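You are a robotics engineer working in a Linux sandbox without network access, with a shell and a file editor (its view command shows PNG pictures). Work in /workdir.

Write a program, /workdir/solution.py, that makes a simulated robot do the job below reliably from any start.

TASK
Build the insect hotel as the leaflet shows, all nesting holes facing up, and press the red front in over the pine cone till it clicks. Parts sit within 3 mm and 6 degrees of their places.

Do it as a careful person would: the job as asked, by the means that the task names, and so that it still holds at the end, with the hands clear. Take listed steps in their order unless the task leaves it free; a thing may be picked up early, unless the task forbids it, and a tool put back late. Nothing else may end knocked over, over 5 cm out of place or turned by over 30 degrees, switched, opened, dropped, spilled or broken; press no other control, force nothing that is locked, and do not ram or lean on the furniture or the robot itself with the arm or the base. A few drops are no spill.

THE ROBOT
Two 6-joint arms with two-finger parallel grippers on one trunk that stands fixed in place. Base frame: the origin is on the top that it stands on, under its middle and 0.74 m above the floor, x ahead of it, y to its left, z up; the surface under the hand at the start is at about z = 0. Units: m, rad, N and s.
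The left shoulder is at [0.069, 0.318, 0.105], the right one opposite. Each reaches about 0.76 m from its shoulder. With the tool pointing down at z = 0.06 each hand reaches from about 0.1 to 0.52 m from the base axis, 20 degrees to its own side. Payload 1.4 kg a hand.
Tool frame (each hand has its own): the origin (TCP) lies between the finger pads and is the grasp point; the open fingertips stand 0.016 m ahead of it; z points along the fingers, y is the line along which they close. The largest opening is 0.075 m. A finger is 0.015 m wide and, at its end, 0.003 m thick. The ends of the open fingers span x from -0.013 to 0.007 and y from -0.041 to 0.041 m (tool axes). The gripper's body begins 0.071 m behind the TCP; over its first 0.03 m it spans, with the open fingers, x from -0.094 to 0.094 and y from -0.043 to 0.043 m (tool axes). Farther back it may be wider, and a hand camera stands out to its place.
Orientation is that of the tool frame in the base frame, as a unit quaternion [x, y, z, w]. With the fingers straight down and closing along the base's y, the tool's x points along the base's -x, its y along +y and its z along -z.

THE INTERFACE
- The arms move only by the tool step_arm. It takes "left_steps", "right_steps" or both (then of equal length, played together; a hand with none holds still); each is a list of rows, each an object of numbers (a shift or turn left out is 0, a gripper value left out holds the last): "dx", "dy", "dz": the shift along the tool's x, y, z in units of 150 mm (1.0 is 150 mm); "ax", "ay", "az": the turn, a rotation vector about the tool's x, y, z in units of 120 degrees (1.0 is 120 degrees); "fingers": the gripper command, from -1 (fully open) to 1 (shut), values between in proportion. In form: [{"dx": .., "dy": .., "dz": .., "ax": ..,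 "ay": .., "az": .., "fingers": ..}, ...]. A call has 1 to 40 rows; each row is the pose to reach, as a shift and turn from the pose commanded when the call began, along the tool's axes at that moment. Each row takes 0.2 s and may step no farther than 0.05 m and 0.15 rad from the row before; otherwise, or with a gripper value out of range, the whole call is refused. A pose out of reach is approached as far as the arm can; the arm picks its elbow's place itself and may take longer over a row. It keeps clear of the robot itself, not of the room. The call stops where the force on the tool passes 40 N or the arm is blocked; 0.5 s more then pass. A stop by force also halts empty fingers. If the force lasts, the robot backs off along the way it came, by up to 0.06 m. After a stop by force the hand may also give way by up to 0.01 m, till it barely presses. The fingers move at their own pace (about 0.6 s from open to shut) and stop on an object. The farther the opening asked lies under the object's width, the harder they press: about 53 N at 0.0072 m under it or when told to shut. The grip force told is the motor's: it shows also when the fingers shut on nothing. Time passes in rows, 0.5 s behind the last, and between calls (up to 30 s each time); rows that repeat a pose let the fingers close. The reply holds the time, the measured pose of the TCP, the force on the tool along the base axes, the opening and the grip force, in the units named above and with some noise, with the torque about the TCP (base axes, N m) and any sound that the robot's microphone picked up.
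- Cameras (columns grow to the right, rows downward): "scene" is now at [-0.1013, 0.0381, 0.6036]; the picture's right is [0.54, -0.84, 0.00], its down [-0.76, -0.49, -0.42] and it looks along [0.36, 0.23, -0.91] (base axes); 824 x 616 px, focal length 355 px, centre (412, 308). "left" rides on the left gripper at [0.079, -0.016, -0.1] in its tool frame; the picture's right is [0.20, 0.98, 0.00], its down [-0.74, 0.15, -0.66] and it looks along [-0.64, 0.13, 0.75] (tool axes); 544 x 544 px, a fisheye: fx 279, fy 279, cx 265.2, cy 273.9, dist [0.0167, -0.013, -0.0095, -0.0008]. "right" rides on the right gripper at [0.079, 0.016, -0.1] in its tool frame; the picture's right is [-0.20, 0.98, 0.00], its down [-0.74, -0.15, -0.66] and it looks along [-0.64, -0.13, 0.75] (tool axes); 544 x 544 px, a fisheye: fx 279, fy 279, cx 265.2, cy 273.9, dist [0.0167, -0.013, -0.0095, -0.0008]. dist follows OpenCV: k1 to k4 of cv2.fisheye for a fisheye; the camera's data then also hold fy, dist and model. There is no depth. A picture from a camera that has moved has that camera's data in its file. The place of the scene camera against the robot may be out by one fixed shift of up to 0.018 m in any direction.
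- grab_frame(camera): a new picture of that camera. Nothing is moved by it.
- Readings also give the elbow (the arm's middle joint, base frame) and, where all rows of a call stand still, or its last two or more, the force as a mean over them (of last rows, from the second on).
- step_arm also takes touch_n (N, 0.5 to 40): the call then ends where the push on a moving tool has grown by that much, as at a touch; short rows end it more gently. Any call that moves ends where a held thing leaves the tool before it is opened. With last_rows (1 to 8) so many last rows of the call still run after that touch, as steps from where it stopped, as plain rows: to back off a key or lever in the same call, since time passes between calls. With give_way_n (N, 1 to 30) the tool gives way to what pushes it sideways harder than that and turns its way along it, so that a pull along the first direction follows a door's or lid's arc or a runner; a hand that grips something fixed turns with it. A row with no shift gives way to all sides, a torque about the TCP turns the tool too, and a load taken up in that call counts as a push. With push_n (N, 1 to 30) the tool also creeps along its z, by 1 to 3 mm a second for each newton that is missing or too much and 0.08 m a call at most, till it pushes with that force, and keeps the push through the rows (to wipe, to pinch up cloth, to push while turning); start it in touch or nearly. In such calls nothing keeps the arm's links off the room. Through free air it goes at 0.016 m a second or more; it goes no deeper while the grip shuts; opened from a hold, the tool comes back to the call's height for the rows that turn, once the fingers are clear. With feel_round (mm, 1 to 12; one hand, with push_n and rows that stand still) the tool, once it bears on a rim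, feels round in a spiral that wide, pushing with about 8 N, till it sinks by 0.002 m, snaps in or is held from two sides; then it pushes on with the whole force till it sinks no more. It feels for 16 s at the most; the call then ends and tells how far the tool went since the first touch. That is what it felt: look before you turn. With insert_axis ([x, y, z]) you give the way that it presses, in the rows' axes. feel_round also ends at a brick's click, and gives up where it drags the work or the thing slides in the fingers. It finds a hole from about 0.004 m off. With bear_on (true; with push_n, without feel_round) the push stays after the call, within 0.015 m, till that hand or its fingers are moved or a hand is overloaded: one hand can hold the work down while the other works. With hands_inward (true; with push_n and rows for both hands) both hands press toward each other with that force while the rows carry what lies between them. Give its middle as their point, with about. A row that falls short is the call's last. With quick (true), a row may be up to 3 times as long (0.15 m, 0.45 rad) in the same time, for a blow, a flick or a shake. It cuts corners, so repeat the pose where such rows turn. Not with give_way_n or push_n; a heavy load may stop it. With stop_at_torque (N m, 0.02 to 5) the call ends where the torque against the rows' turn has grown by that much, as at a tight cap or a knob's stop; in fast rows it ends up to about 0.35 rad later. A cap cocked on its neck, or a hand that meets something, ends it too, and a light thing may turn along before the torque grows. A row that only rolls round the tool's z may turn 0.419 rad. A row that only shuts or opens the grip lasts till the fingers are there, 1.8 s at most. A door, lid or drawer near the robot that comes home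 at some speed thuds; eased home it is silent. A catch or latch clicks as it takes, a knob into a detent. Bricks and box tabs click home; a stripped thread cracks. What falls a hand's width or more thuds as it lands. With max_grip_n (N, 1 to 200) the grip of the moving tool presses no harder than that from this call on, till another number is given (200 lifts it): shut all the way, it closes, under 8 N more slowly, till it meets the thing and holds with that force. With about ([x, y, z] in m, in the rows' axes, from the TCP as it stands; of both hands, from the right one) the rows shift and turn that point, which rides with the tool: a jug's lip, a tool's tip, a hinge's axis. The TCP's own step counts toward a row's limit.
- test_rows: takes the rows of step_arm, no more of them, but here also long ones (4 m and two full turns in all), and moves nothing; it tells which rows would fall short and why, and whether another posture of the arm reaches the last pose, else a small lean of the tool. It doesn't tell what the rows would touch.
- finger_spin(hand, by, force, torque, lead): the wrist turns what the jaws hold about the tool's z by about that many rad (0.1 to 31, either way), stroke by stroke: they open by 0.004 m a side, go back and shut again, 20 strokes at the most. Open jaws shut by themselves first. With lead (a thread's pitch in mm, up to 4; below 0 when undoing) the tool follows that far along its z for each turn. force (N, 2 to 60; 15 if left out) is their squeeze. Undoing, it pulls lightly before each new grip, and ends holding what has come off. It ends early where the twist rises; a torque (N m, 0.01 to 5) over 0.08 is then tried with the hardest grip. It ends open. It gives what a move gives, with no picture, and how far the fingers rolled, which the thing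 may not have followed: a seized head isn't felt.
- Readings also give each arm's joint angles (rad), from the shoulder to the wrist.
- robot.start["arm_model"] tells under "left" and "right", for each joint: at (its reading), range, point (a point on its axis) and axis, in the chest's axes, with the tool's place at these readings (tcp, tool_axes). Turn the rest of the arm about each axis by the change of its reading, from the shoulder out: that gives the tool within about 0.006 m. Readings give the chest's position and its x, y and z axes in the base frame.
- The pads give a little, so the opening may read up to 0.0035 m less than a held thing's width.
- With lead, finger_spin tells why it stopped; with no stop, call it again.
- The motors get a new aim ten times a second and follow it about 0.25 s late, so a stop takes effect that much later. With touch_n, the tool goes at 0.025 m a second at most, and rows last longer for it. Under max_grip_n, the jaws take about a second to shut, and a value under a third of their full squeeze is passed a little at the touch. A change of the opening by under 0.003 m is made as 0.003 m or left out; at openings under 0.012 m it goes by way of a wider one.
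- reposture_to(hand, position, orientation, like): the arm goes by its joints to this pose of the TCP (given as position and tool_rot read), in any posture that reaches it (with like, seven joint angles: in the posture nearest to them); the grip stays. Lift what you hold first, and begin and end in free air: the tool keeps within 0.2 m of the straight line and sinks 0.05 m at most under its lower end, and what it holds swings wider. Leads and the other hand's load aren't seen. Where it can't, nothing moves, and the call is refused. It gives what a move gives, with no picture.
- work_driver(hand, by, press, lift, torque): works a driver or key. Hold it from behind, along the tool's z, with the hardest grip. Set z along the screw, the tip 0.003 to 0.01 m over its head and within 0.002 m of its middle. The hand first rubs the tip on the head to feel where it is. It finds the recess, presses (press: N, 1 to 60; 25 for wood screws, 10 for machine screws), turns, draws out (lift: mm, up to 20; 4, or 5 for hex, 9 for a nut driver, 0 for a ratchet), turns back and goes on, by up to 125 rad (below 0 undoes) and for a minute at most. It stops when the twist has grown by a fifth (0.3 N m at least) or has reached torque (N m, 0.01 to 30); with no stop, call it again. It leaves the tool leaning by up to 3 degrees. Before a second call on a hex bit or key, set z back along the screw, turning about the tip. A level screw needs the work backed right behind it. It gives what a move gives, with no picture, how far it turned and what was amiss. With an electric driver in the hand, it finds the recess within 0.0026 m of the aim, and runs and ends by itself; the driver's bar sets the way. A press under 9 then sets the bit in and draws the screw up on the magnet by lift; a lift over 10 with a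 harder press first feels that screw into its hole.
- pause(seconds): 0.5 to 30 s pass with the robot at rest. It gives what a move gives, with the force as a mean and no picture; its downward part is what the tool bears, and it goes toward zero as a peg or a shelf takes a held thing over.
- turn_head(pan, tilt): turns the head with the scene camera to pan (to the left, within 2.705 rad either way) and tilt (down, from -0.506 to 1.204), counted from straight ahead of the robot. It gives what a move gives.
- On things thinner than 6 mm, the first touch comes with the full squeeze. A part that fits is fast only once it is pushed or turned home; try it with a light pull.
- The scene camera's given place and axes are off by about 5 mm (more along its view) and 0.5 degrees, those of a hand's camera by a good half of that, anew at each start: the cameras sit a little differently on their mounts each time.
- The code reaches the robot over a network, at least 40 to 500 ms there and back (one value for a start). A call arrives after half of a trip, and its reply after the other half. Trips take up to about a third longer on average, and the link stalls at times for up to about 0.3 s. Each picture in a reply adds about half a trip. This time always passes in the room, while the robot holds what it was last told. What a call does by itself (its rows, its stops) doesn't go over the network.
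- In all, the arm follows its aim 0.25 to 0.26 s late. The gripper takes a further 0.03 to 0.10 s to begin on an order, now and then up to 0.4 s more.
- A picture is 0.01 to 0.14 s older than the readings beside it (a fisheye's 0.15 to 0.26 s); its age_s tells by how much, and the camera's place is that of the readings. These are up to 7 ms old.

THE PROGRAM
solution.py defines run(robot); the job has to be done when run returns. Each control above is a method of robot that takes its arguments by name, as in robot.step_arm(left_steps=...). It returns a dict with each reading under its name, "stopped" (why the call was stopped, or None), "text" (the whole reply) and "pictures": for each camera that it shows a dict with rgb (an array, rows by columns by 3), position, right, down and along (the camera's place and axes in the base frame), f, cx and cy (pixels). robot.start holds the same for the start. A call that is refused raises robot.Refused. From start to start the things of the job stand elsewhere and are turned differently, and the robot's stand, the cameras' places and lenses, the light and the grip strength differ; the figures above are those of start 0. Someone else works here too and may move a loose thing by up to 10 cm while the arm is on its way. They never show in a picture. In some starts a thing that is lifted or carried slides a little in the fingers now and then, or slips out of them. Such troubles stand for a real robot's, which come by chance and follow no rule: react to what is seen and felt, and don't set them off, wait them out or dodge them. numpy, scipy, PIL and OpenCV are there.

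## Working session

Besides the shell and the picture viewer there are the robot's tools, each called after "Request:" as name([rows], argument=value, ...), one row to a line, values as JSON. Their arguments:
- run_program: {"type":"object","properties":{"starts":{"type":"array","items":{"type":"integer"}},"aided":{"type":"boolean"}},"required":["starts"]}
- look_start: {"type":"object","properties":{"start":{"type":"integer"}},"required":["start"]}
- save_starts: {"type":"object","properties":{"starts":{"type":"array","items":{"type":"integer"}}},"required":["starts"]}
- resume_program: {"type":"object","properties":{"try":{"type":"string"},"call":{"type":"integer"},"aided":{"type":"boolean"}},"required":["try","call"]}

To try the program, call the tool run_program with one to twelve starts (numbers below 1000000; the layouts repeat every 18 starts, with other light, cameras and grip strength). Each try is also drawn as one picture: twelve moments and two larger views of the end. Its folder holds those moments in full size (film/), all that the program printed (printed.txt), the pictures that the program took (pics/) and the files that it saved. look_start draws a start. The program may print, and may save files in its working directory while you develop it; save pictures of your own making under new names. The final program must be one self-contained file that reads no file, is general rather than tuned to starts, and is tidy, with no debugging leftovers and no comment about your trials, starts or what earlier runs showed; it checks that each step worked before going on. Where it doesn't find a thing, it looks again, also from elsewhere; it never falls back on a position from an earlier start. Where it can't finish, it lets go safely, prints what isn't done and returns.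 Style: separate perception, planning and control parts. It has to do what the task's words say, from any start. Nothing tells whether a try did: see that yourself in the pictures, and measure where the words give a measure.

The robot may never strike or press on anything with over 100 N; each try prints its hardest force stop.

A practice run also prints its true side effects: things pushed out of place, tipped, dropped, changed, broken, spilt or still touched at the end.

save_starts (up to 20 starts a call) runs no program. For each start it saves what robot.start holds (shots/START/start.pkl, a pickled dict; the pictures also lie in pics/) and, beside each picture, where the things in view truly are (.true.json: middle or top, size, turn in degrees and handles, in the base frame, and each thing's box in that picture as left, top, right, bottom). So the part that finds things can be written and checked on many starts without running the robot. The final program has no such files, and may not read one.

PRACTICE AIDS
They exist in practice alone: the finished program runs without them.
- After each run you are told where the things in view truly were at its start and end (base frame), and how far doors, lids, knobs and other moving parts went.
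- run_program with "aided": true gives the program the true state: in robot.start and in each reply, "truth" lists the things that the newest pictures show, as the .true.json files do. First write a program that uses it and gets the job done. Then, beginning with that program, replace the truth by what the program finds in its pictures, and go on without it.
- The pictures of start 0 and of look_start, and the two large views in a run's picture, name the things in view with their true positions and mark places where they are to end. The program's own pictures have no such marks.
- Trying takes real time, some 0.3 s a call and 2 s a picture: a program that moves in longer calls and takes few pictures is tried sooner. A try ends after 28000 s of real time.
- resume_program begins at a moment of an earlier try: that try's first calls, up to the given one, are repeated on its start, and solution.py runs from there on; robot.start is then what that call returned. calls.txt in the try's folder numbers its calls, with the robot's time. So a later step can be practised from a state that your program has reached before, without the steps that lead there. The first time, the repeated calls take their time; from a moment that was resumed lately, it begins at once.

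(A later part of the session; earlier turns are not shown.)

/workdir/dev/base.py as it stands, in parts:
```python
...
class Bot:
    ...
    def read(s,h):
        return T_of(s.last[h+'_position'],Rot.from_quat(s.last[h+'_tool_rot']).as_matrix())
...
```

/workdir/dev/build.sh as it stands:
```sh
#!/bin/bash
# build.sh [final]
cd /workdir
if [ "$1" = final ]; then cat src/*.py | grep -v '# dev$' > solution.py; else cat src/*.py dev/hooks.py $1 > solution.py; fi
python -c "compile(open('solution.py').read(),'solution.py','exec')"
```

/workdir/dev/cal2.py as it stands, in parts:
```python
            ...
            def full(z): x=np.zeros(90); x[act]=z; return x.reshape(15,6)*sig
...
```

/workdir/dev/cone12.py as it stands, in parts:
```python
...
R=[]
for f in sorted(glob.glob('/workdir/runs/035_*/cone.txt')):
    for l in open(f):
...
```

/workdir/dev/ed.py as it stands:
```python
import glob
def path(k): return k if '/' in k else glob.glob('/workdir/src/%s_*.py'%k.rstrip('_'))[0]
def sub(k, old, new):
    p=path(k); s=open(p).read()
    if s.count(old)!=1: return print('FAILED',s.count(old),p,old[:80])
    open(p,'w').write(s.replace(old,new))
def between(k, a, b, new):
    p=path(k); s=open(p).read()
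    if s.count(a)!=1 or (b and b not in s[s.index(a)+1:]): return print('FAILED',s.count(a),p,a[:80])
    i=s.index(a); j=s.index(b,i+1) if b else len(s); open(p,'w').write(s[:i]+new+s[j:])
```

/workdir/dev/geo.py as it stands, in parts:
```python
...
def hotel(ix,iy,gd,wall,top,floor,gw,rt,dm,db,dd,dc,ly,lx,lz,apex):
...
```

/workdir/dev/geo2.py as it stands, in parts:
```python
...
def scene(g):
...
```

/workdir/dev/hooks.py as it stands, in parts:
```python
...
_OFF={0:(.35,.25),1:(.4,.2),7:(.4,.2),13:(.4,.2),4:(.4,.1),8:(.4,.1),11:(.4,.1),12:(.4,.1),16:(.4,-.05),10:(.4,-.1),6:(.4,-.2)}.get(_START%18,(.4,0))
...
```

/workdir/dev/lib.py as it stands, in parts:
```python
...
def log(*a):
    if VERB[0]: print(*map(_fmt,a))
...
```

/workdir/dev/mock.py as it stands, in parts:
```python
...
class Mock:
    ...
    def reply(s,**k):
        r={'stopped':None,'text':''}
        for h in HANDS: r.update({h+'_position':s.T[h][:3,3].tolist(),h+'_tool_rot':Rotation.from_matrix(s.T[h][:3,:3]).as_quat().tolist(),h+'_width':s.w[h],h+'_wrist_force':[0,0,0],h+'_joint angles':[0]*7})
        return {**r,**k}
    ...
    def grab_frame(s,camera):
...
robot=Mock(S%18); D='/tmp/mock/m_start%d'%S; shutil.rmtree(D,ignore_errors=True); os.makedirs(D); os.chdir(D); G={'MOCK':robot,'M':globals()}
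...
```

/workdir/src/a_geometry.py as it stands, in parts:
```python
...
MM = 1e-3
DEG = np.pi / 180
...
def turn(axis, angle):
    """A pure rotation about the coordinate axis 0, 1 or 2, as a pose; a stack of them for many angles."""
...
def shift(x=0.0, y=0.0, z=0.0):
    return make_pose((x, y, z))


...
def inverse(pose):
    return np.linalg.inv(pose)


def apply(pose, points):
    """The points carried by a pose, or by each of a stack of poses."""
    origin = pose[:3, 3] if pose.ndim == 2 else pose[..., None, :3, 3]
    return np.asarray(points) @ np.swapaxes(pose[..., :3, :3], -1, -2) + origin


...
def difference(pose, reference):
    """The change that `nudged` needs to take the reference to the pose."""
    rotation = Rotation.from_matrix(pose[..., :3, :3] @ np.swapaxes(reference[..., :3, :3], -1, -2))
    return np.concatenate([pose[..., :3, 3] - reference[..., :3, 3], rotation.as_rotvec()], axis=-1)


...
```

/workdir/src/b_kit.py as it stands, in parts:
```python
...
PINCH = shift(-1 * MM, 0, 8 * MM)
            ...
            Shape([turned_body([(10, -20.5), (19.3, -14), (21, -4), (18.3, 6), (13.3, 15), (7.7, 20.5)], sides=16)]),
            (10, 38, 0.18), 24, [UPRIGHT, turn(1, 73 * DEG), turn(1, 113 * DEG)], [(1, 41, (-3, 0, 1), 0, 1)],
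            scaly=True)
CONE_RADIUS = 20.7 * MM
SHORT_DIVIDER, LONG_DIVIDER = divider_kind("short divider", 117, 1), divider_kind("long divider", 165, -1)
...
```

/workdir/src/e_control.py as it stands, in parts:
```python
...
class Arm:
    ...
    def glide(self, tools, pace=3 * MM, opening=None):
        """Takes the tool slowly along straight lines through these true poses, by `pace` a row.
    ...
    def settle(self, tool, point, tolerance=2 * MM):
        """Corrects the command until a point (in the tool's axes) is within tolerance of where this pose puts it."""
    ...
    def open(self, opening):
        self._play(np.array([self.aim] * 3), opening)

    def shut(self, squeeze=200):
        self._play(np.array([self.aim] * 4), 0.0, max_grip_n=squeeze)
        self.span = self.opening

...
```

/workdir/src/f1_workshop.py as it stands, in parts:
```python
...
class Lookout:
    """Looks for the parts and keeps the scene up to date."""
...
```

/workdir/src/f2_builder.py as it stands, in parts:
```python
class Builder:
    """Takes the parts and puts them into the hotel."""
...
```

Request:
run_program(starts=[209,210,212,214,216,217,219,221,222,226], aided=true)

```text
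start 209: the program ran to its end; ended at 346 s after 99 calls; force stops 0; side effects: none; picture: runs/036_start209/film.png
truly, at the start (base frame, m): short divider middle [0.4, -0.045, 0.038], turned 0.0 degrees; long divider middle [0.4, -0.105, 0.038], turned 0.0 degrees; bamboo tube middle [0.161, 0.442, 0.012], turned -89.0 degrees; bamboo tube middle [0.171, 0.555, 0.012], turned 49.0 degrees; bamboo tube middle [0.161, 0.35, 0.012], turned 90.0 degrees; bamboo tube middle [0.163, 0.018, 0.034], turned 27.0 degrees; bamboo tube middle [0.522, 0.385, 0.023], turned 94.0 degrees; bamboo tube middle [0.305, 0.41, 0.046], turned 160.0 degrees; bamboo tube middle [0.342, 0.352, 0.046], turned -156.0 degrees; bamboo tube middle [0.307, 0.249, 0.046], turned 72.0 degrees; drilled block middle [0.148, -0.075, 0.034], turned 176.0 degrees; drilled block middle [0.167, -0.162, 0.034], turned 93.0 degrees; drilled block middle [0.284, -0.159, 0.046], turned -135.0 degrees; nesting brick middle [0.217, -0.258, 0.046], turned 7.0 degrees; reed bundle middle [0.385, 0.29, 0.046], turned -90.0 degrees; pine cone middle [0.458, 0.295, 0.033], turned -90.0 degrees
truly, at the end (base frame, m): short divider middle [0.4, -0.045, 0.038], turned 0.0 degrees; long divider middle [0.4, -0.105, 0.038], turned 0.0 degrees; bamboo tube middle [0.161, 0.442, 0.012], turned -89.0 degrees; bamboo tube middle [0.161, 0.35, 0.012], turned 90.0 degrees; bamboo tube middle [0.163, 0.018, 0.034], turned 27.0 degrees; bamboo tube middle [0.522, 0.385, 0.023], turned 94.0 degrees; bamboo tube middle [0.305, 0.41, 0.046], turned 160.0 degrees; bamboo tube middle [0.342, 0.352, 0.046], turned -156.0 degrees; bamboo tube middle [0.307, 0.249, 0.046], turned 72.0 degrees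; drilled block middle [0.148, -0.075, 0.034], turned 176.0 degrees; drilled block middle [0.167, -0.162, 0.034], turned 93.0 degrees; drilled block middle [0.284, -0.159, 0.046], turned -135.0 degrees; nesting brick middle [0.217, -0.258, 0.046], turned 7.0 degrees; reed bundle middle [0.385, 0.29, 0.046], turned -90.0 degrees; pine cone middle [0.392, 0.12, 0.041], turned -1.0 degrees; roof board middle [0.4, -0.174, 0.052], turned 0.0 degrees

start 210: the program ran to its end; ended at 446 s after 147 calls; force stops 0; side effects: none; picture: runs/036_start210/film.png
truly, at the start (base frame, m): short divider middle [0.4, -0.045, 0.038], turned 0.0 degrees; long divider middle [0.4, -0.105, 0.038], turned 0.0 degrees; bamboo tube middle [0.153, 0.438, 0.034], turned 31.0 degrees; bamboo tube middle [0.273, 0.572, 0.012], turned 179.0 degrees; bamboo tube middle [0.174, 0.153, 0.034], turned 171.0 degrees; bamboo tube middle [0.197, 0.04, 0.034], turned 42.0 degrees; bamboo tube middle [0.336, 0.507, 0.046], turned 7.0 degrees; bamboo tube middle [0.433, 0.564, 0.012], turned 0.0 degrees; bamboo tube middle [0.341, 0.365, 0.046], turned 38.0 degrees; bamboo tube middle [0.305, 0.29, 0.046], turned -100.0 degrees; drilled block middle [0.177, -0.079, 0.039], turned 111.0 degrees; drilled block middle [0.153, 0.085, 0.034], turned -179.0 degrees; drilled block middle [0.279, -0.054, 0.046], turned 166.0 degrees; nesting brick middle [0.146, -0.257, 0.025], turned 79.0 degrees; reed bundle middle [0.385, 0.29, 0.046], turned -90.0 degrees; pine cone middle [0.454, 0.256, 0.033], turned -126.0 degrees
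truly, at the end (base frame, m): short divider middle [0.4, -0.045, 0.038], turned 0.0 degrees; long divider middle [0.4, -0.105, 0.038], turned 0.0 degrees; bamboo tube middle [0.174, 0.153, 0.034], turned 171.0 degrees; bamboo tube middle [0.197, 0.04, 0.034], turned 42.0 degrees; bamboo tube middle [0.336, 0.507, 0.046], turned 7.0 degrees; bamboo tube middle [0.433, 0.564, 0.012], turned 0.0 degrees; bamboo tube middle [0.341, 0.365, 0.046], turned 38.0 degrees; bamboo tube middle [0.305, 0.29, 0.046], turned -100.0 degrees; drilled block middle [0.177, -0.079, 0.039], turned 111.0 degrees; drilled block middle [0.153, 0.085, 0.034], turned -179.0 degrees; drilled block middle [0.279, -0.054, 0.046], turned 166.0 degrees; nesting brick middle [0.146, -0.257, 0.025], turned 79.0 degrees; reed bundle middle [0.385, 0.29, 0.046], turned -90.0 degrees; pine cone middle [0.39, 0.119, 0.041], turned -91.0 degrees; roof board middle [0.4, -0.174, 0.052], turned 0.0 degrees; roof board middle [0.4, -0.239, 0.052], turned 0.0 degrees

start 212: the program ran to its end; ended at 382 s after 124 calls; force stops 0; side effects: none; picture: runs/036_start212/film.png
truly, at the start (base frame, m): short divider middle [0.4, -0.145, 0.038], turned 0.0 degrees; long divider middle [0.4, -0.205, 0.038], turned 0.0 degrees; bamboo tube middle [0.168, 0.341, 0.034], turned -52.0 degrees; bamboo tube middle [0.217, 0.408, 0.046], turned 146.0 degrees; bamboo tube middle [0.179, 0.031, 0.034], turned -179.0 degrees; bamboo tube middle [0.186, 0.189, 0.034], turned -173.0 degrees; bamboo tube middle [0.305, 0.37, 0.046], turned 110.0 degrees; bamboo tube middle [0.292, 0.459, 0.012], turned 2.0 degrees; bamboo tube middle [0.354, 0.271, 0.046], turned 11.0 degrees; bamboo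 tube middle [0.305, 0.19, 0.046], turned -100.0 degrees; drilled block middle [0.283, -0.253, 0.046], turned -176.0 degrees; drilled block middle [0.16, 0.112, 0.034], turned -136.0 degrees; drilled block middle [0.177, -0.131, 0.034], turned -48.0 degrees; nesting brick middle [0.261, -0.354, 0.046], turned -174.0 degrees; reed bundle middle [0.385, 0.19, 0.046], turned -90.0 degrees; pine cone middle [0.448, 0.189, 0.033], turned 158.0 degrees
truly, at the end (base frame, m): short divider middle [0.4, -0.145, 0.038], turned 0.0 degrees; long divider middle [0.4, -0.205, 0.038], turned 0.0 degrees; bamboo tube middle [0.168, 0.341, 0.034], turned -52.0 degrees; bamboo tube middle [0.217, 0.408, 0.046], turned 146.0 degrees; bamboo tube middle [0.179, 0.031, 0.034], turned -179.0 degrees; bamboo tube middle [0.186, 0.189, 0.034], turned -173.0 degrees; bamboo tube middle [0.305, 0.37, 0.046], turned 110.0 degrees; bamboo tube middle [0.292, 0.459, 0.012], turned 2.0 degrees; bamboo tube middle [0.354, 0.271, 0.046], turned 11.0 degrees; bamboo tube middle [0.305, 0.19, 0.046], turned -100.0 degrees; drilled block middle [0.283, -0.253, 0.046], turned -176.0 degrees; drilled block middle [0.16, 0.112, 0.034], turned -136.0 degrees; drilled block middle [0.177, -0.131, 0.034], turned -48.0 degrees; nesting brick middle [0.261, -0.354, 0.046], turned -174.0 degrees; reed bundle middle [0.385, 0.19, 0.046], turned -90.0 degrees; pine cone middle [0.387, 0.022, 0.041], turned 106.0 degrees

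start 214: the program ran to its end; ended at 310 s after 92 calls; force stops 0; side effects: none; picture: runs/036_start214/film.png
truly, at the start (base frame, m): short divider middle [0.4, -0.195, 0.038], turned 0.0 degrees; long divider middle [0.4, -0.255, 0.038], turned 0.0 degrees; bamboo tube middle [0.191, 0.255, 0.034], turned -8.0 degrees; bamboo tube middle [0.194, 0.311, 0.034], turned 28.0 degrees; bamboo tube middle [0.186, 0.048, 0.034], turned 33.0 degrees; bamboo tube middle [0.16, 0.151, 0.012], turned -77.0 degrees; bamboo tube middle [0.331, 0.414, 0.012], turned 4.0 degrees; bamboo tube middle [0.305, 0.26, 0.046], turned 160.0 degrees; bamboo tube middle [0.35, 0.198, 0.046], turned 31.0 degrees; bamboo tube middle [0.305, 0.14, 0.046], turned -100.0 degrees; drilled block middle [0.171, -0.232, 0.034], turned -154.0 degrees; drilled block middle [0.158, -0.173, 0.012], turned 111.0 degrees; drilled block middle [0.252, -0.31, 0.046], turned -90.0 degrees; nesting brick middle [0.271, -0.443, 0.044], turned 117.0 degrees; reed bundle middle [0.383, 0.119, 0.046], turned 79.0 degrees; pine cone middle [0.461, 0.124, 0.033], turned 60.0 degrees
truly, at the end (base frame, m): short divider middle [0.4, -0.195, 0.038], turned 0.0 degrees; long divider middle [0.4, -0.255, 0.038], turned 0.0 degrees; bamboo tube middle [0.191, 0.255, 0.034], turned -8.0 degrees; bamboo tube middle [0.194, 0.311, 0.034], turned 28.0 degrees; bamboo tube middle [0.186, 0.048, 0.034], turned 33.0 degrees; bamboo tube middle [0.16, 0.151, 0.012], turned -77.0 degrees; bamboo tube middle [0.331, 0.414, 0.012], turned 4.0 degrees; bamboo tube middle [0.305, 0.26, 0.046], turned 160.0 degrees; bamboo tube middle [0.35, 0.198, 0.046], turned 31.0 degrees; bamboo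 tube middle [0.305, 0.14, 0.046], turned -100.0 degrees; drilled block middle [0.171, -0.232, 0.034], turned -154.0 degrees; drilled block middle [0.158, -0.173, 0.012], turned 111.0 degrees; drilled block middle [0.252, -0.31, 0.046], turned -90.0 degrees; nesting brick middle [0.271, -0.443, 0.044], turned 117.0 degrees; reed bundle middle [0.383, 0.119, 0.046], turned 79.0 degrees; pine cone middle [0.386, -0.034, 0.041], turned 136.0 degrees

start 216: the program ran to its end; ended at 324 s after 99 calls; force stops 0; side effects: none; picture: runs/036_start216/film.png
truly, at the start (base frame, m): short divider middle [0.35, 0.105, 0.038], turned 0.0 degrees; long divider middle [0.35, 0.045, 0.038], turned 0.0 degrees; bamboo tube middle [0.161, 0.562, 0.046], turned -135.0 degrees; bamboo tube middle [0.102, 0.595, 0.034], turned -171.0 degrees; bamboo tube middle [0.122, 0.463, 0.034], turned 95.0 degrees; bamboo tube middle [0.146, 0.385, 0.034], turned -48.0 degrees; bamboo tube middle [0.3, 0.649, 0.046], turned -177.0 degrees; bamboo tube middle [0.375, 0.716, 0.012], turned 179.0 degrees; bamboo tube middle [0.255, 0.5, 0.046], turned -150.0 degrees; bamboo tube middle [0.255, 0.44, 0.046], turned -100.0 degrees; drilled block middle [0.136, 0.174, 0.034], turned 155.0 degrees; drilled block middle [0.109, 0.046, 0.034], turned 7.0 degrees; drilled block middle [0.202, -0.01, 0.046], turned -90.0 degrees; nesting brick middle [0.134, -0.141, 0.034], turned 88.0 degrees; reed bundle middle [0.335, 0.44, 0.046], turned -90.0 degrees; pine cone middle [0.408, 0.445, 0.033], turned -90.0 degrees
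truly, at the end (base frame, m): short divider middle [0.35, 0.105, 0.038], turned 0.0 degrees; long divider middle [0.35, 0.045, 0.038], turned 0.0 degrees; bamboo tube middle [0.102, 0.595, 0.034], turned -171.0 degrees; bamboo tube middle [0.146, 0.385, 0.034], turned -48.0 degrees; bamboo tube middle [0.375, 0.716, 0.012], turned 179.0 degrees; bamboo tube middle [0.255, 0.5, 0.046], turned -150.0 degrees; bamboo tube middle [0.255, 0.44, 0.046], turned -100.0 degrees; drilled block middle [0.136, 0.174, 0.034], turned 155.0 degrees; drilled block middle [0.109, 0.046, 0.034], turned 7.0 degrees; drilled block middle [0.202, -0.01, 0.046], turned -90.0 degrees; nesting brick middle [0.134, -0.141, 0.034], turned 88.0 degrees; reed bundle middle [0.335, 0.44, 0.046], turned -90.0 degrees; pine cone middle [0.336, 0.268, 0.041], turned 161.0 degrees; roof board middle [0.351, -0.028, 0.051], turned 0.0 degrees; roof board middle [0.35, -0.089, 0.052], turned 0.0 degrees; gable front middle [0.366, 0.57, 0.024], turned -90.0 degrees

start 217: the program ran to its end; ended at 333 s after 93 calls; force stops 0; side effects: none; picture: runs/036_start217/film.png
truly, at the start (base frame, m): short divider middle [0.4, 0.055, 0.038], turned 0.0 degrees; long divider middle [0.4, -0.005, 0.038], turned 0.0 degrees; bamboo tube middle [0.164, 0.567, 0.034], turned 38.0 degrees; bamboo tube middle [0.233, 0.613, 0.046], turned 91.0 degrees; bamboo tube middle [0.164, 0.478, 0.012], turned 90.0 degrees; bamboo tube middle [0.17, 0.422, 0.012], turned -88.0 degrees; bamboo tube middle [0.342, 0.611, 0.046], turned -37.0 degrees; bamboo tube middle [0.533, 0.525, 0.012], turned 90.0 degrees; bamboo tube middle [0.305, 0.45, 0.046], turned -150.0 degrees; bamboo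 tube middle [0.288, 0.082, 0.046], turned 119.0 degrees; drilled block middle [0.145, 0.121, 0.034], turned -174.0 degrees; drilled block middle [0.176, 0.2, 0.034], turned -41.0 degrees; drilled block middle [0.158, -0.019, 0.034], turned -170.0 degrees; nesting brick middle [0.244, -0.166, 0.046], turned 66.0 degrees; reed bundle middle [0.367, 0.363, 0.046], turned -137.0 degrees; pine cone middle [0.444, 0.356, 0.033], turned -112.0 degrees
truly, at the end (base frame, m): short divider middle [0.4, 0.055, 0.038], turned 0.0 degrees; long divider middle [0.4, -0.005, 0.038], turned 0.0 degrees; bamboo tube middle [0.164, 0.478, 0.012], turned 90.0 degrees; bamboo tube middle [0.17, 0.422, 0.012], turned -88.0 degrees; bamboo tube middle [0.342, 0.611, 0.046], turned -37.0 degrees; bamboo tube middle [0.533, 0.525, 0.012], turned 90.0 degrees; bamboo tube middle [0.305, 0.45, 0.046], turned -150.0 degrees; bamboo tube middle [0.288, 0.082, 0.046], turned 119.0 degrees; drilled block middle [0.145, 0.121, 0.034], turned -174.0 degrees; drilled block middle [0.176, 0.2, 0.034], turned -41.0 degrees; drilled block middle [0.158, -0.019, 0.034], turned -170.0 degrees; nesting brick middle [0.244, -0.166, 0.046], turned 66.0 degrees; reed bundle middle [0.367, 0.363, 0.046], turned -137.0 degrees; pine cone middle [0.383, 0.219, 0.041], turned -35.0 degrees; roof board middle [0.4, -0.074, 0.052], turned 0.0 degrees; roof board middle [0.4, -0.139, 0.052], turned 0.0 degrees

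start 219: the program ran to its end; ended at 289 s after 93 calls; force stops 0; side effects: none; picture: runs/036_start219/film.png
truly, at the start (base frame, m): short divider middle [0.4, -0.145, 0.038], turned 0.0 degrees; long divider middle [0.4, -0.205, 0.038], turned 0.0 degrees; bamboo tube middle [0.164, 0.316, 0.034], turned -5.0 degrees; bamboo tube middle [0.193, 0.013, 0.034], turned -16.0 degrees; bamboo tube middle [0.173, 0.107, 0.034], turned -147.0 degrees; bamboo tube middle [0.375, 0.435, 0.034], turned 80.0 degrees; bamboo tube middle [0.332, 0.417, 0.046], turned -77.0 degrees; bamboo tube middle [0.339, 0.249, 0.046], turned -88.0 degrees; bamboo tube middle [0.305, 0.19, 0.046], turned -100.0 degrees; drilled block middle [0.269, -0.129, 0.046], turned -5.0 degrees; drilled block middle [0.175, -0.068, 0.034], turned -159.0 degrees; drilled block middle [0.172, -0.143, 0.034], turned -96.0 degrees; nesting brick middle [0.215, -0.27, 0.046], turned 56.0 degrees; reed bundle middle [0.385, 0.19, 0.046], turned -90.0 degrees; pine cone middle [0.469, 0.187, 0.033], turned 16.0 degrees; roof board middle [0.4, -0.274, 0.052], turned 0.0 degrees
truly, at the end (base frame, m): short divider middle [0.4, -0.145, 0.038], turned 0.0 degrees; long divider middle [0.4, -0.205, 0.038], turned 0.0 degrees; bamboo tube middle [0.169, 0.374, 0.034], turned 24.0 degrees; bamboo tube middle [0.164, 0.316, 0.034], turned -5.0 degrees; bamboo tube middle [0.193, 0.013, 0.034], turned -16.0 degrees; bamboo tube middle [0.173, 0.107, 0.034], turned -147.0 degrees; bamboo tube middle [0.375, 0.435, 0.034], turned 80.0 degrees; bamboo tube middle [0.332, 0.417, 0.046], turned -77.0 degrees; bamboo tube middle [0.339, 0.249, 0.046], turned -88.0 degrees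; bamboo tube middle [0.305, 0.19, 0.046], turned -100.0 degrees; drilled block middle [0.269, -0.129, 0.046], turned -5.0 degrees; drilled block middle [0.175, -0.068, 0.034], turned -159.0 degrees; drilled block middle [0.172, -0.143, 0.034], turned -96.0 degrees; nesting brick middle [0.215, -0.27, 0.046], turned 56.0 degrees; reed bundle middle [0.385, 0.19, 0.046], turned -90.0 degrees; pine cone middle [0.383, 0.017, 0.041], turned 49.0 degrees

start 221: the program ran to its end; ended at 369 s after 105 calls; force stops 0; side effects: none; picture: runs/036_start221/film.png
truly, at the start (base frame, m): short divider middle [0.4, -0.145, 0.038], turned 0.0 degrees; long divider middle [0.4, -0.205, 0.038], turned 0.0 degrees; bamboo tube middle [0.165, 0.315, 0.012], turned -90.0 degrees; bamboo tube middle [0.15, 0.097, 0.034], turned -106.0 degrees; bamboo tube middle [0.173, 0.153, 0.012], turned 91.0 degrees; bamboo tube middle [0.301, 0.463, 0.012], turned -179.0 degrees; bamboo tube middle [0.305, 0.31, 0.046], turned 160.0 degrees; bamboo tube middle [0.305, 0.25, 0.046], turned -150.0 degrees; bamboo tube middle [0.305, 0.19, 0.046], turned -100.0 degrees; drilled block middle [0.166, -0.027, 0.034], turned 60.0 degrees; drilled block middle [0.165, -0.207, 0.025], turned 93.0 degrees; drilled block middle [0.145, 0.044, 0.034], turned 104.0 degrees; nesting brick middle [0.243, -0.44, 0.025], turned 11.0 degrees; reed bundle middle [0.375, 0.199, 0.046], turned -172.0 degrees; pine cone middle [0.458, 0.195, 0.033], turned -90.0 degrees; roof board middle [0.4, -0.274, 0.052], turned 0.0 degrees
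truly, at the end (base frame, m): short divider middle [0.4, -0.145, 0.038], turned 0.0 degrees; long divider middle [0.4, -0.205, 0.038], turned 0.0 degrees; bamboo tube middle [0.171, 0.4, 0.034], turned -75.0 degrees; bamboo tube middle [0.165, 0.315, 0.012], turned -90.0 degrees; bamboo tube middle [0.15, 0.097, 0.034], turned -106.0 degrees; bamboo tube middle [0.173, 0.153, 0.012], turned 91.0 degrees; bamboo tube middle [0.301, 0.463, 0.012], turned -179.0 degrees; bamboo tube middle [0.305, 0.31, 0.046], turned 160.0 degrees; bamboo tube middle [0.305, 0.25, 0.046], turned -150.0 degrees; bamboo tube middle [0.305, 0.19, 0.046], turned -100.0 degrees; drilled block middle [0.166, -0.027, 0.034], turned 60.0 degrees; drilled block middle [0.165, -0.207, 0.025], turned 93.0 degrees; drilled block middle [0.145, 0.044, 0.034], turned 104.0 degrees; nesting brick middle [0.243, -0.44, 0.025], turned 11.0 degrees; reed bundle middle [0.375, 0.199, 0.046], turned -172.0 degrees; pine cone middle [0.389, 0.017, 0.041], turned -1.0 degrees

start 222: the program ran to its end; ended at 285 s after 96 calls; force stops 0; side effects: none; picture: runs/036_start222/film.png
truly, at the start (base frame, m): short divider middle [0.4, -0.345, 0.038], turned 0.0 degrees; long divider middle [0.4, -0.405, 0.038], turned 0.0 degrees; bamboo tube middle [0.166, 0.201, 0.012], turned 91.0 degrees; bamboo tube middle [0.193, 0.147, 0.034], turned 140.0 degrees; bamboo tube middle [0.172, 0.067, 0.012], turned -86.0 degrees; bamboo tube middle [0.145, -0.079, 0.034], turned 90.0 degrees; bamboo tube middle [0.298, 0.218, 0.046], turned 97.0 degrees; bamboo tube middle [0.393, 0.123, 0.046], turned -161.0 degrees; bamboo tube middle [0.403, 0.071, 0.046], turned 84.0 degrees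; bamboo tube middle [0.305, -0.01, 0.046], turned -100.0 degrees; drilled block middle [0.278, -0.381, 0.046], turned 52.0 degrees; drilled block middle [0.165, -0.46, 0.034], turned 33.0 degrees; drilled block middle [0.189, -0.169, 0.034], turned -170.0 degrees; nesting brick middle [0.217, -0.575, 0.046], turned 168.0 degrees; reed bundle middle [0.387, 0.003, 0.046], turned 82.0 degrees; pine cone middle [0.461, 0.019, 0.033], turned 91.0 degrees
truly, at the end (base frame, m): short divider middle [0.4, -0.345, 0.038], turned 0.0 degrees; long divider middle [0.4, -0.405, 0.038], turned 0.0 degrees; bamboo tube middle [0.166, 0.201, 0.012], turned 91.0 degrees; bamboo tube middle [0.193, 0.147, 0.034], turned 140.0 degrees; bamboo tube middle [0.172, 0.067, 0.012], turned -86.0 degrees; bamboo tube middle [0.145, -0.079, 0.034], turned 90.0 degrees; bamboo tube middle [0.298, 0.218, 0.046], turned 97.0 degrees; bamboo tube middle [0.393, 0.123, 0.046], turned -161.0 degrees; bamboo tube middle [0.403, 0.071, 0.046], turned 84.0 degrees; bamboo tube middle [0.305, -0.01, 0.046], turned -100.0 degrees; drilled block middle [0.278, -0.381, 0.046], turned 52.0 degrees; drilled block middle [0.165, -0.46, 0.034], turned 33.0 degrees; drilled block middle [0.189, -0.169, 0.034], turned -170.0 degrees; nesting brick middle [0.217, -0.575, 0.046], turned 168.0 degrees; reed bundle middle [0.387, 0.003, 0.046], turned 82.0 degrees; pine cone middle [0.388, -0.181, 0.041], turned 1.0 degrees

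start 226: the program ran to its end; ended at 328 s after 99 calls; force stops 0; side effects: none; picture: runs/036_start226/film.png
truly, at the start (base frame, m): short divider middle [0.4, -0.245, 0.038], turned 0.0 degrees; long divider middle [0.4, -0.305, 0.038], turned 0.0 degrees; bamboo tube middle [0.189, 0.237, 0.034], turned -43.0 degrees; bamboo tube middle [0.17, 0.286, 0.012], turned -88.0 degrees; bamboo tube middle [0.149, 0.051, 0.034], turned 94.0 degrees; bamboo tube middle [0.195, 0.156, 0.034], turned 73.0 degrees; bamboo tube middle [0.305, 0.27, 0.046], turned 110.0 degrees; bamboo tube middle [0.292, 0.369, 0.012], turned -179.0 degrees; bamboo tube middle [0.305, 0.15, 0.046], turned -150.0 degrees; bamboo tube middle [0.305, 0.09, 0.046], turned -100.0 degrees; drilled block middle [0.282, -0.214, 0.046], turned 8.0 degrees; drilled block middle [0.158, -0.1, 0.034], turned 2.0 degrees; drilled block middle [0.19, -0.205, 0.034], turned 163.0 degrees; nesting brick middle [0.168, -0.439, 0.039], turned -121.0 degrees; reed bundle middle [0.385, 0.09, 0.046], turned -90.0 degrees; pine cone middle [0.468, 0.055, 0.033], turned 19.0 degrees
truly, at the end (base frame, m): short divider middle [0.4, -0.245, 0.038], turned 0.0 degrees; long divider middle [0.4, -0.305, 0.038], turned 0.0 degrees; bamboo tube middle [0.189, 0.237, 0.034], turned -43.0 degrees; bamboo tube middle [0.17, 0.286, 0.012], turned -88.0 degrees; bamboo tube middle [0.149, 0.051, 0.034], turned 94.0 degrees; bamboo tube middle [0.195, 0.156, 0.034], turned 73.0 degrees; bamboo tube middle [0.305, 0.27, 0.046], turned 110.0 degrees; bamboo tube middle [0.292, 0.369, 0.012], turned -179.0 degrees; bamboo tube middle [0.305, 0.15, 0.046], turned -150.0 degrees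; bamboo tube middle [0.305, 0.09, 0.046], turned -100.0 degrees; drilled block middle [0.282, -0.214, 0.046], turned 8.0 degrees; drilled block middle [0.158, -0.1, 0.034], turned 2.0 degrees; drilled block middle [0.19, -0.205, 0.034], turned 163.0 degrees; nesting brick middle [0.168, -0.439, 0.039], turned -121.0 degrees; reed bundle middle [0.385, 0.09, 0.046], turned -90.0 degrees; pine cone middle [0.39, -0.082, 0.041], turned 64.0 degrees
```

```bash
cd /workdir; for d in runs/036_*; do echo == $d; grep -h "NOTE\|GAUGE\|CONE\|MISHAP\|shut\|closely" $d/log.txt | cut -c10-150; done
```

```text
== runs/036_start209
 closely pine cone <447.7 280.7 32.6 yaw0.3 lean-0.0,0.0> 0.656 0.933 [-2.3 0.1 0.1 0.2 -0.2 5.2] 27
 shut 40.6 41 [-1.0 0.8 -3.2 1.3 9.0 6.6]
 NOTE above left true [1.0 0.0 76.5] tilt 0 believed [1.1 0.5 75.2] w 40.6
 GAUGE 1.8 <85.9 -0.5 65.8 yaw90.7 lean-1.1,0.2> [2.1, -1.5, 1.0]
 NOTE wall left true [-9.0 1.0 27.5] tilt 1 believed [-8.3 -0.5 25.3] w 40.6
 NOTE in left true [-2.0 0.0 14.5] tilt 1 believed [0.4 -0.0 12.3] w 40.6
 NOTE free left true [1.04 0.00 0.50] tilt 0 believed [0.3 1.2 63.8] w 44.5
 CONE 0.272 1 [2.10 -0.19] TRUE-believed [1.53 -0.84 0.50] tilt 0 [] 32
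== runs/036_start210
 closely pine cone <462.7 262.3 32.1 yaw0.0 lean-0.0,0.0> 0 0 [0.00 0.00 0.00 0.00 0.00 0.00] 27
 MISHAP a part isn't where it was
 closely pine cone <443.0 330.3 32.5 yaw-0.6 lean0.1,0.0> 0.633 1 [-1.5 0.5 0.1 -0.4 0.5 -10.3] 35
 shut 40.7 41 [-0.48 1.06 -2.85 -2.48 1.47 -1.99]
 closely pine cone <331.9 619.4 19.2 yaw0.3 lean0.0,-0.1> 0.645 1 [0.7 0.9 -0.2 0.5 0.0 4.9] 45
 shut 40.9 41 [-0.3 0.8 -2.6 0.0 0.9 3.7]
 NOTE above left true [1.2 0.8 78.5] tilt 0 believed [2.3 0.9 75.7] w 40.9
 GAUGE 0.534 <87.2 -0.8 66.6 yaw-59.6 lean-1.4,0.2> [2.6, 0.2, -0.9]
 NOTE wall left true [-8.8 -0.2 28.5] tilt 2 believed [-8.3 -0.8 26.1] w 40.9
 NOTE in left true [-1.8 -0.2 15.5] tilt 1 believed [0.4 0.8 12.5] w 40.9
 NOTE free left true [-0.85 -1.23 0.50] tilt 0 believed [1.2 1.4 63.2] w 44.8
 CONE 0.266 0.9 [0.29 -1.70] TRUE-believed [-0.07 -1.65 0.50] tilt 0 [] 50
== runs/036_start212
 closely pine cone <436.8 184.5 32.0 yaw0.1 lean0.0,-0.0> 0.724 0.926 [-0.02 0.16 0.03 0.38 0.28 1.21] 27
 shut 40.3 41 [-1.8 0.4 -3.5 3.1 6.1 1.9]
 closely pine cone <414.1 506.7 19.3 yaw4.4 lean-0.0,-0.1> 0.598 0.967 [-1.3 1.1 -0.1 0.5 -0.4 77.0] 37
 shut 39.9 41 [-0.29 0.23 -2.58 0.83 -0.42 1.57]
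 NOTE above left true [1.5 1.4 80.5] tilt 1 believed [1.7 1.5 78.9] w 39.9
 GAUGE 0.846 <86.9 -0.2 65.7 yaw-59.4 lean-1.2,0.1> [1.4, -0.4, 0.7]
 NOTE wall left true [-9.5 0.4 27.5] tilt 1 believed [-8.3 -0.2 25.2] w 39.9
 NOTE in left true [-0.5 -0.6 15.5] tilt 2 believed [1.1 0.2 13.7] w 39.9
 NOTE free left true [-3.5 1.4 0.5] tilt 0 believed [1.3 1.0 66.7] w 43.9
 CONE 0.266 0.967 [-3.3 2.2] TRUE-believed [-3.5 0.6 0.5] tilt 0 [] 42
== runs/036_start214
 closely pine cone <472.2 120.4 31.4 yaw-1.2 lean0.0,-0.1> 0.684 0.967 [1.1 -1.2 0.0 0.2 0.1 -21.7] 27
 shut 39.6 41 [-0.0 -1.2 -2.9 0.2 2.2 -5.1]
 NOTE above left true [-0.8 0.7 74.5] tilt 1 believed [1.1 0.6 77.6] w 39.1
 GAUGE -0.227 <87.9 -1.2 65.5 yaw105.6 lean-1.4,0.3> [2.6, -0.2, 0.5]
 NOTE wall left true [-8.8 -1.3 22.5] tilt 2 believed [-8.3 -1.2 25.0] w 39.1
 NOTE in left true [-0.8 -2.3 9.5] tilt 1 believed [1.4 -0.5 12.4] w 39.1
 NOTE free left true [-4.8 -4.3 0.5] tilt 0 believed [1.4 -0.0 62.8] w 43.2
 CONE 0.259 1 [-3.9 -3.8] TRUE-believed [-3.2 -4.7 0.5] tilt 0 [] 32
== runs/036_start216
 closely pine cone <414.2 439.8 32.6 yaw-0.2 lean-0.0,-0.0> 0.662 1 [2.4 -1.4 0.0 -0.2 -0.1 -3.3] 27
 shut 39.4 41 [-0.00 -1.48 -3.08 -0.10 0.18 2.93]
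 NOTE above left true [-0.7 -1.3 76.5] tilt 0 believed [-0.2 -0.6 76.3] w 39.4
 GAUGE 3.11 <84.6 -0.6 66.9 yaw-105.0 lean-1.0,-0.0> [1.7, 0.1, 0.2]
 NOTE wall left true [-11.7 -1.3 26.5] tilt 2 believed [-8.3 -0.6 26.4] w 39.4
 NOTE in left true [-2.7 -2.3 12.5] tilt 1 believed [0.5 0.1 12.0] w 39.4
 NOTE free left true [-6.7 -3.3 0.5] tilt 0 believed [0.2 1.2 64.9] w 43.5
 CONE 0.257 0.933 [-4.5 -1.7] TRUE-believed [-4.9 -3.0 0.5] tilt 0 [] 32
== runs/036_start217
 closely pine cone <424.5 356.3 31.7 yaw1.6 lean-0.0,-0.1> 0.61 0.867 [0.1 0.7 -0.0 -0.1 0.0 28.3] 27
 shut 40.5 41 [-1.0 -0.2 -1.1 -0.3 5.8 8.4]
 NOTE above left true [1.0 0.5 76.5] tilt 1 believed [1.8 -0.3 74.5] w 40.5
 GAUGE 1.49 <86.2 -1.3 66.7 yaw90.2 lean-1.2,0.3> [2.2, 0.1, -0.3]
 NOTE wall left true [-10.0 -0.5 27.5] tilt 4 believed [-8.3 -1.3 26.2] w 40.5
 NOTE in left true [-1.0 0.5 12.5] tilt 3 believed [1.0 0.5 11.1] w 40.5
 NOTE free left true [-8.0 -0.5 0.5] tilt 0 believed [1.3 0.4 60.1] w 44.5
 CONE 0.204 0.933 [-7.2 -1.4] TRUE-believed [-7.1 -1.1 0.5] tilt 0 [] 32
== runs/036_start219
 closely pine cone <479.7 181.5 31.3 yaw-0.1 lean-0.0,-0.1> 0.712 0.933 [-0.13 -0.87 0.02 0.22 -0.51 -2.33] 27
 shut 39.7 41 [-0.6 -0.4 -2.4 4.2 7.9 0.8]
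 NOTE above left true [1.5 1.3 77.5] tilt 0 believed [1.8 1.1 76.2] w 39.7
 GAUGE 1.15 <86.5 -0.5 65.7 yaw90.5 lean-1.0,0.2> [2.1, -0.6, 0.7]
 NOTE wall left true [-8.5 0.3 26.5] tilt 1 believed [-8.3 -0.5 25.2] w 39.7
 NOTE in left true [-0.5 0.3 14.5] tilt 1 believed [1.2 0.0 12.5] w 39.7
 NOTE free left true [-7.5 -2.7 0.5] tilt 0 believed [2.5 1.0 66.0] w 43.7
 CONE 0.283 1 [-7.2 -3.5] TRUE-believed [-6.5 -3.8 0.5] tilt 0 [] 32
== runs/036_start221
 closely pine cone <436.6 190.8 32.0 yaw-0.4 lean0.1,-0.0> 0.623 0.933 [-0.4 -0.5 -0.0 0.1 -0.2 -6.8] 29
 shut 40.5 41 [-1.7 -0.6 -1.0 -0.9 5.6 -1.3]
 NOTE above left true [3.1 2.1 77.5] tilt 1 believed [2.2 2.3 76.0] w 40.5
 GAUGE 0.625 <87.1 0.5 64.9 yaw90.5 lean-1.3,0.2> [1.1, -0.5, -0.1]
 NOTE wall left true [-6.9 1.1 25.5] tilt 2 believed [-8.3 0.5 24.4] w 40.5
 NOTE in left true [1.1 -0.9 13.5] tilt 2 believed [2.2 -0.2 12.6] w 40.5
 NOTE free left true [-0.87 -2.90 0.50] tilt 0 believed [2.7 0.5 62.4] w 44.4
 CONE 0.252 1 [-1.5 -3.5] TRUE-believed [-2.0 -4.1 0.5] tilt 0 [] 34
== runs/036_start222
 closely pine cone <462.8 27.8 32.2 yaw-0.1 lean-0.0,-0.0> 0.642 1 [0.09 -0.45 -0.07 0.14 -0.46 -2.17] 27
 shut 40.3 41 [-0.9 -1.1 -0.7 3.5 6.0 -4.3]
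 NOTE above right true [-1.5 5.6 77.5] tilt 0 believed [-0.1 3.5 77.3] w 40.3
 GAUGE 1.81 <85.9 0.1 66.6 yaw-90.5 lean-1.3,-0.3> [0.8, -0.7, -1.2]
 NOTE wall right true [-10.4 0.5 26.5] tilt 4 believed [-8.3 0.1 26.1] w 40.3
 NOTE in right true [-2.4 1.6 12.5] tilt 3 believed [0.4 0.1 12.0] w 40.3
 NOTE free right true [-4.4 1.5 0.5] tilt 0 believed [0.7 -0.9 62.7] w 44.1
 CONE 0.191 1 [-2.40 -0.79] TRUE-believed [-2.56 -0.13 0.50] tilt 0 [] 32
== runs/036_start226
 closely pine cone <464.2 55.9 31.7 yaw0.4 lean-0.0,-0.0> 0.645 1 [0.1 -3.2 0.0 0.0 0.2 7.7] 27
 shut 40.6 41 [-0.6 -0.2 -2.5 0.8 4.1 5.3]
 NOTE above left true [-1.3 -1.2 80.5] tilt 0 believed [1.9 -0.1 77.1] w 40.6
 GAUGE -1.28 <89.0 -0.0 65.3 yaw45.8 lean-1.5,0.1> [2.2, -0.3, -0.2]
 NOTE wall left true [-9.3 -0.2 27.5] tilt 2 believed [-8.3 -0.0 24.8] w 40.6
 NOTE in left true [-1.3 -2.2 17.5] tilt 1 believed [1.2 -0.8 14.9] w 40.6
 NOTE free left true [-1.4 -3.2 0.5] tilt 0 believed [1.5 -0.3 63.9] w 44.6
 CONE 0.269 1 [-0.30 -1.70] TRUE-believed [-0.44 -2.18 0.50] tilt 0 [] 32
```

```bash
cd /workdir
cat > /tmp/e.py <<'EOF'
exec(open('/workdir/dev/ed.py').read())
sub('b','CONE_RADIUS = 20.7 * MM','CONE_RADIUS = 19.5 * MM')
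sub('b','[(1, 41, (-3, 0, 1), 0, 1)]','[(1, 41, (-3, 0, 4), 0, 1)]')
EOF
python /tmp/e.py; cat > dev/x11.py <<'EOF'

PICK={s:[15] for s in range(1000)}
_MOCK='mock' in os.getcwd()
def _true(shop,arm):
    for cam in (arm.hand,'scene'):
        R=shop.robot.grab_frame(camera=cam).get('truth') or []; T=[t for t in R if t['name']=='pine cone']
        if T: return apply(inverse(shop.scene.hotel)@shop.scene.jig,np.array(T[0]['centre'])-[_OFF[0]-.105,_OFF[1]+.02,0])-[.096,0,.0405],T[0]['tilt']
    return np.array([0,0,0.]) if _MOCK else np.full(3,np.nan),0
def _note(tag,**k):
    with open('cone.txt','a') as f: print(repr(dict(tag=tag,call=_S['calls'],**{a:np.array(b).tolist() for a,b in k.items()})),file=f)
class _Done(Exception): pass
_lead=Builder.lead_in
def _li(self,arm,seat,hotel,holding):
    shop=self.shop; pinch=lambda T:apply(inverse(hotel)@T,PINCH[:3,3])*1e3
    at=lambda h:hotel@shift(z=h*MM)@seat.pose@holding
    arm.glide([at(25),at(14)],3*MM); arm.settle(at(14),PINCH[:3,3],.8*MM)
    for h in (10,8,6,4,2,0,-2,-4):
        arm.glide([at(h)],2*MM); t=_true(shop,arm)
        log('PROBE',h,'want',pinch(at(h)),'err',pinch(arm.tool)-pinch(at(h)),difference(arm.tool,at(h))[3:]*1e3,arm.reply[arm.hand+'_wrist_force'],'true',t[0]*1e3,t[1])
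    arm.glide([at(8),at(2)],2*MM); a,ta=_true(shop,arm); p0=pinch(arm.tool); arm.open(arm.opening+4*MM); b,tb=_true(shop,arm)
    _note('first',a=a,b=b,ta=ta,tb=tb,pinch=p0,after=pinch(arm.tool)); arm.held=None
    pose=lambda x,y,z,lean=0:hotel@shift(x*MM,y*MM,z*MM)@turn(1,(150+lean)*DEG)@inverse(PINCH)
    rng=np.random.default_rng(_START); fails=0
    for k in range(2 if _MOCK else 45):
        hh=(0,2,4,7,12)[k%5]; lean=(0,2,-2)[k%3]*(hh>0); wide=(4,8)[k%2] if hh>2 else 4
        arm.glide([pose(93,0,54),pose(93,0,45.5)],3*MM,opening=.046); p0=pinch(arm.tool); arm.shut(10); p1=pinch(arm.tool); w=arm.opening; T=arm.tool
        dx=-np.clip(np.nan_to_num(b[0])*1e3,-hh/2.5,hh/2.5)
        if hh: arm.glide([pose(93,0,p1[2]+hh+5),pose(93+dx,0,p1[2]+hh,lean)],3*MM)
        a,ta=_true(shop,arm); p2=pinch(arm.tool); w2=arm.opening; before=b
        arm.open(max(arm.opening,.04)+wide*MM); b,tb=_true(shop,arm)
        _note('drop',k=k,hh=hh,lean=lean,wide=wide,w=w,w2=w2,before=before,a=a,b=b,ta=ta,tb=tb,p0=p0,p1=p1,p2=p2,p3=pinch(arm.tool))
        fails=fails+1 if w2<.034 else 0
        if tb>20 or fails>3: break
    arm.glide([pose(93,0,100)],5*MM); raise _Done()
Builder.lead_in=_li
_build=Builder.build
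def _b(self):
    with contextlib.suppress(_Done): _build(self)
Builder.build=_b
Lookout.misplaced_parts=lambda self:[]
if _MOCK: cone_axis=lambda *a:(0,0,1)
EOF
timeout 550 python dev/mock.py 235 dev/x11.py; tail -22 /tmp/mock/m_start235/log.txt | cut -c1-200; cut -c1-300 /tmp/mock/m_start235/cone.txt; bash dev/build.sh dev/x11.py
```

```text
mock 235 calls 131 cpu 58 bad [(0, 196), (1, 249), (2, 166), (3, 172), (4, 156), (5, 159), (6, 184), (7, 180), (8, 102), (9, 94), (10, 91), (11, 436), (12, 178), (13, 76), (14, 87), (15, 7), (16, 305), (17, 346), (18, 235)] mishaps 0 hits 22
  97   51 HIT left <295.0 220.0 0.0 yaw0.0 lean0.0,0.0> -1.83
  99   52 PROBE 2 want [86.6 0.0 45.6] err [0.14 0.39 0.05] [1.75 -0.69 1.03] [0, 0, 0] true [0.00 0.00 0.00] 0
 100   52 HIT left <295.0 220.0 0.0 yaw0.0 lean0.0,0.0> -1.83
 100   52 HIT left <295.0 220.0 0.0 yaw0.0 lean0.0,0.0> -1.83
 102   52 PROBE 0 want [86.6 0.0 43.6] err [0.14 0.39 0.05] [1.75 -0.69 1.03] [0, 0, 0] true [0.00 0.00 0.00] 0
 103   52 HIT left <295.0 220.0 0.0 yaw0.0 lean0.0,0.0> -1.83
 103   52 HIT left <295.0 220.0 0.0 yaw0.0 lean0.0,0.0> -1.83
 105   52 PROBE -2 want [86.6 0.0 41.6] err [0.14 0.39 0.05] [1.75 -0.69 1.02] [0, 0, 0] true [0.00 0.00 0.00] 0
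 106   52 HIT left <295.0 220.0 0.0 yaw0.0 lean0.0,0.0> -2.4
 106   52 HIT left <295.0 220.0 0.0 yaw0.0 lean0.0,0.0> -2.4
 108   52 PROBE -4 want [86.6 0.0 39.6] err [0.14 0.40 0.05] [1.75 -0.69 1.02] [0, 0, 0] true [0.00 0.00 0.00] 0
 109   52 HIT left <295.0 220.0 0.0 yaw0.0 lean0.0,0.0> -2.41
 109   52 HIT left <295.0 220.0 0.0 yaw0.0 lean0.0,0.0> -1.91
 109   52 HIT left <295.0 220.0 0.0 yaw0.0 lean0.0,0.0> -1.85
 109   52 HIT left <295.0 220.0 0.0 yaw0.0 lean0.0,0.0> -1.84
 109   52 HIT left <295.0 220.0 0.0 yaw0.0 lean0.0,0.0> -1.84
 109   52 HIT left <295.0 220.0 0.0 yaw0.0 lean0.0,0.0> -1.66
 109   52 HIT left <295.0 220.0 0.0 yaw0.0 lean0.0,0.0> -1.79
 109   52 HIT left <295.0 220.0 0.0 yaw0.0 lean0.0,0.0> -1.83
 109   52 HIT left <295.0 220.0 0.0 yaw0.0 lean0.0,0.0> -1.83
 112   53 HIT left <295.0 220.0 0.0 yaw0.0 lean0.0,0.0> -1.83
 131   54 end cpu 58.5 MB 334
{'tag': 'first', 'call': 114, 'a': [0.0, 0.0, 0.0], 'b': [0.0, 0.0, 0.0], 'ta': 0, 'tb': 0, 'pinch': [86.75487908521782, 0.39269423771606665, 45.683865350638534], 'after': [87.35188123872348, 0.21935636869624184, 45.90232151056191]}
{'tag': 'drop', 'call': 121, 'k': 0, 'hh': 0, 'lean': 0, 'wide': 4, 'w': 0.037399999999999774, 'w2': 0.037399999999999774, 'before': [0.0, 0.0, 0.0], 'a': [0.0, 0.0, 0.0], 'b': [0.0, 0.0, 0.0], 'ta': 0, 'tb': 0, 'p0': [93.07996971828479, 0.32873550014094255, 45.52218256346921], 'p1': [92.63293691439
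{'tag': 'drop', 'call': 129, 'k': 1, 'hh': 2, 'lean': 2, 'wide': 4, 'w': 0.037399999999999774, 'w2': 0.037399999999999774, 'before': [0.0, 0.0, 0.0], 'a': [0.0, 0.0, 0.0], 'b': [0.0, 0.0, 0.0], 'ta': 0, 'tb': 0, 'p0': [93.07031368357806, 0.28922648451547583, 45.5193379884435], 'p1': [92.633546561477
```

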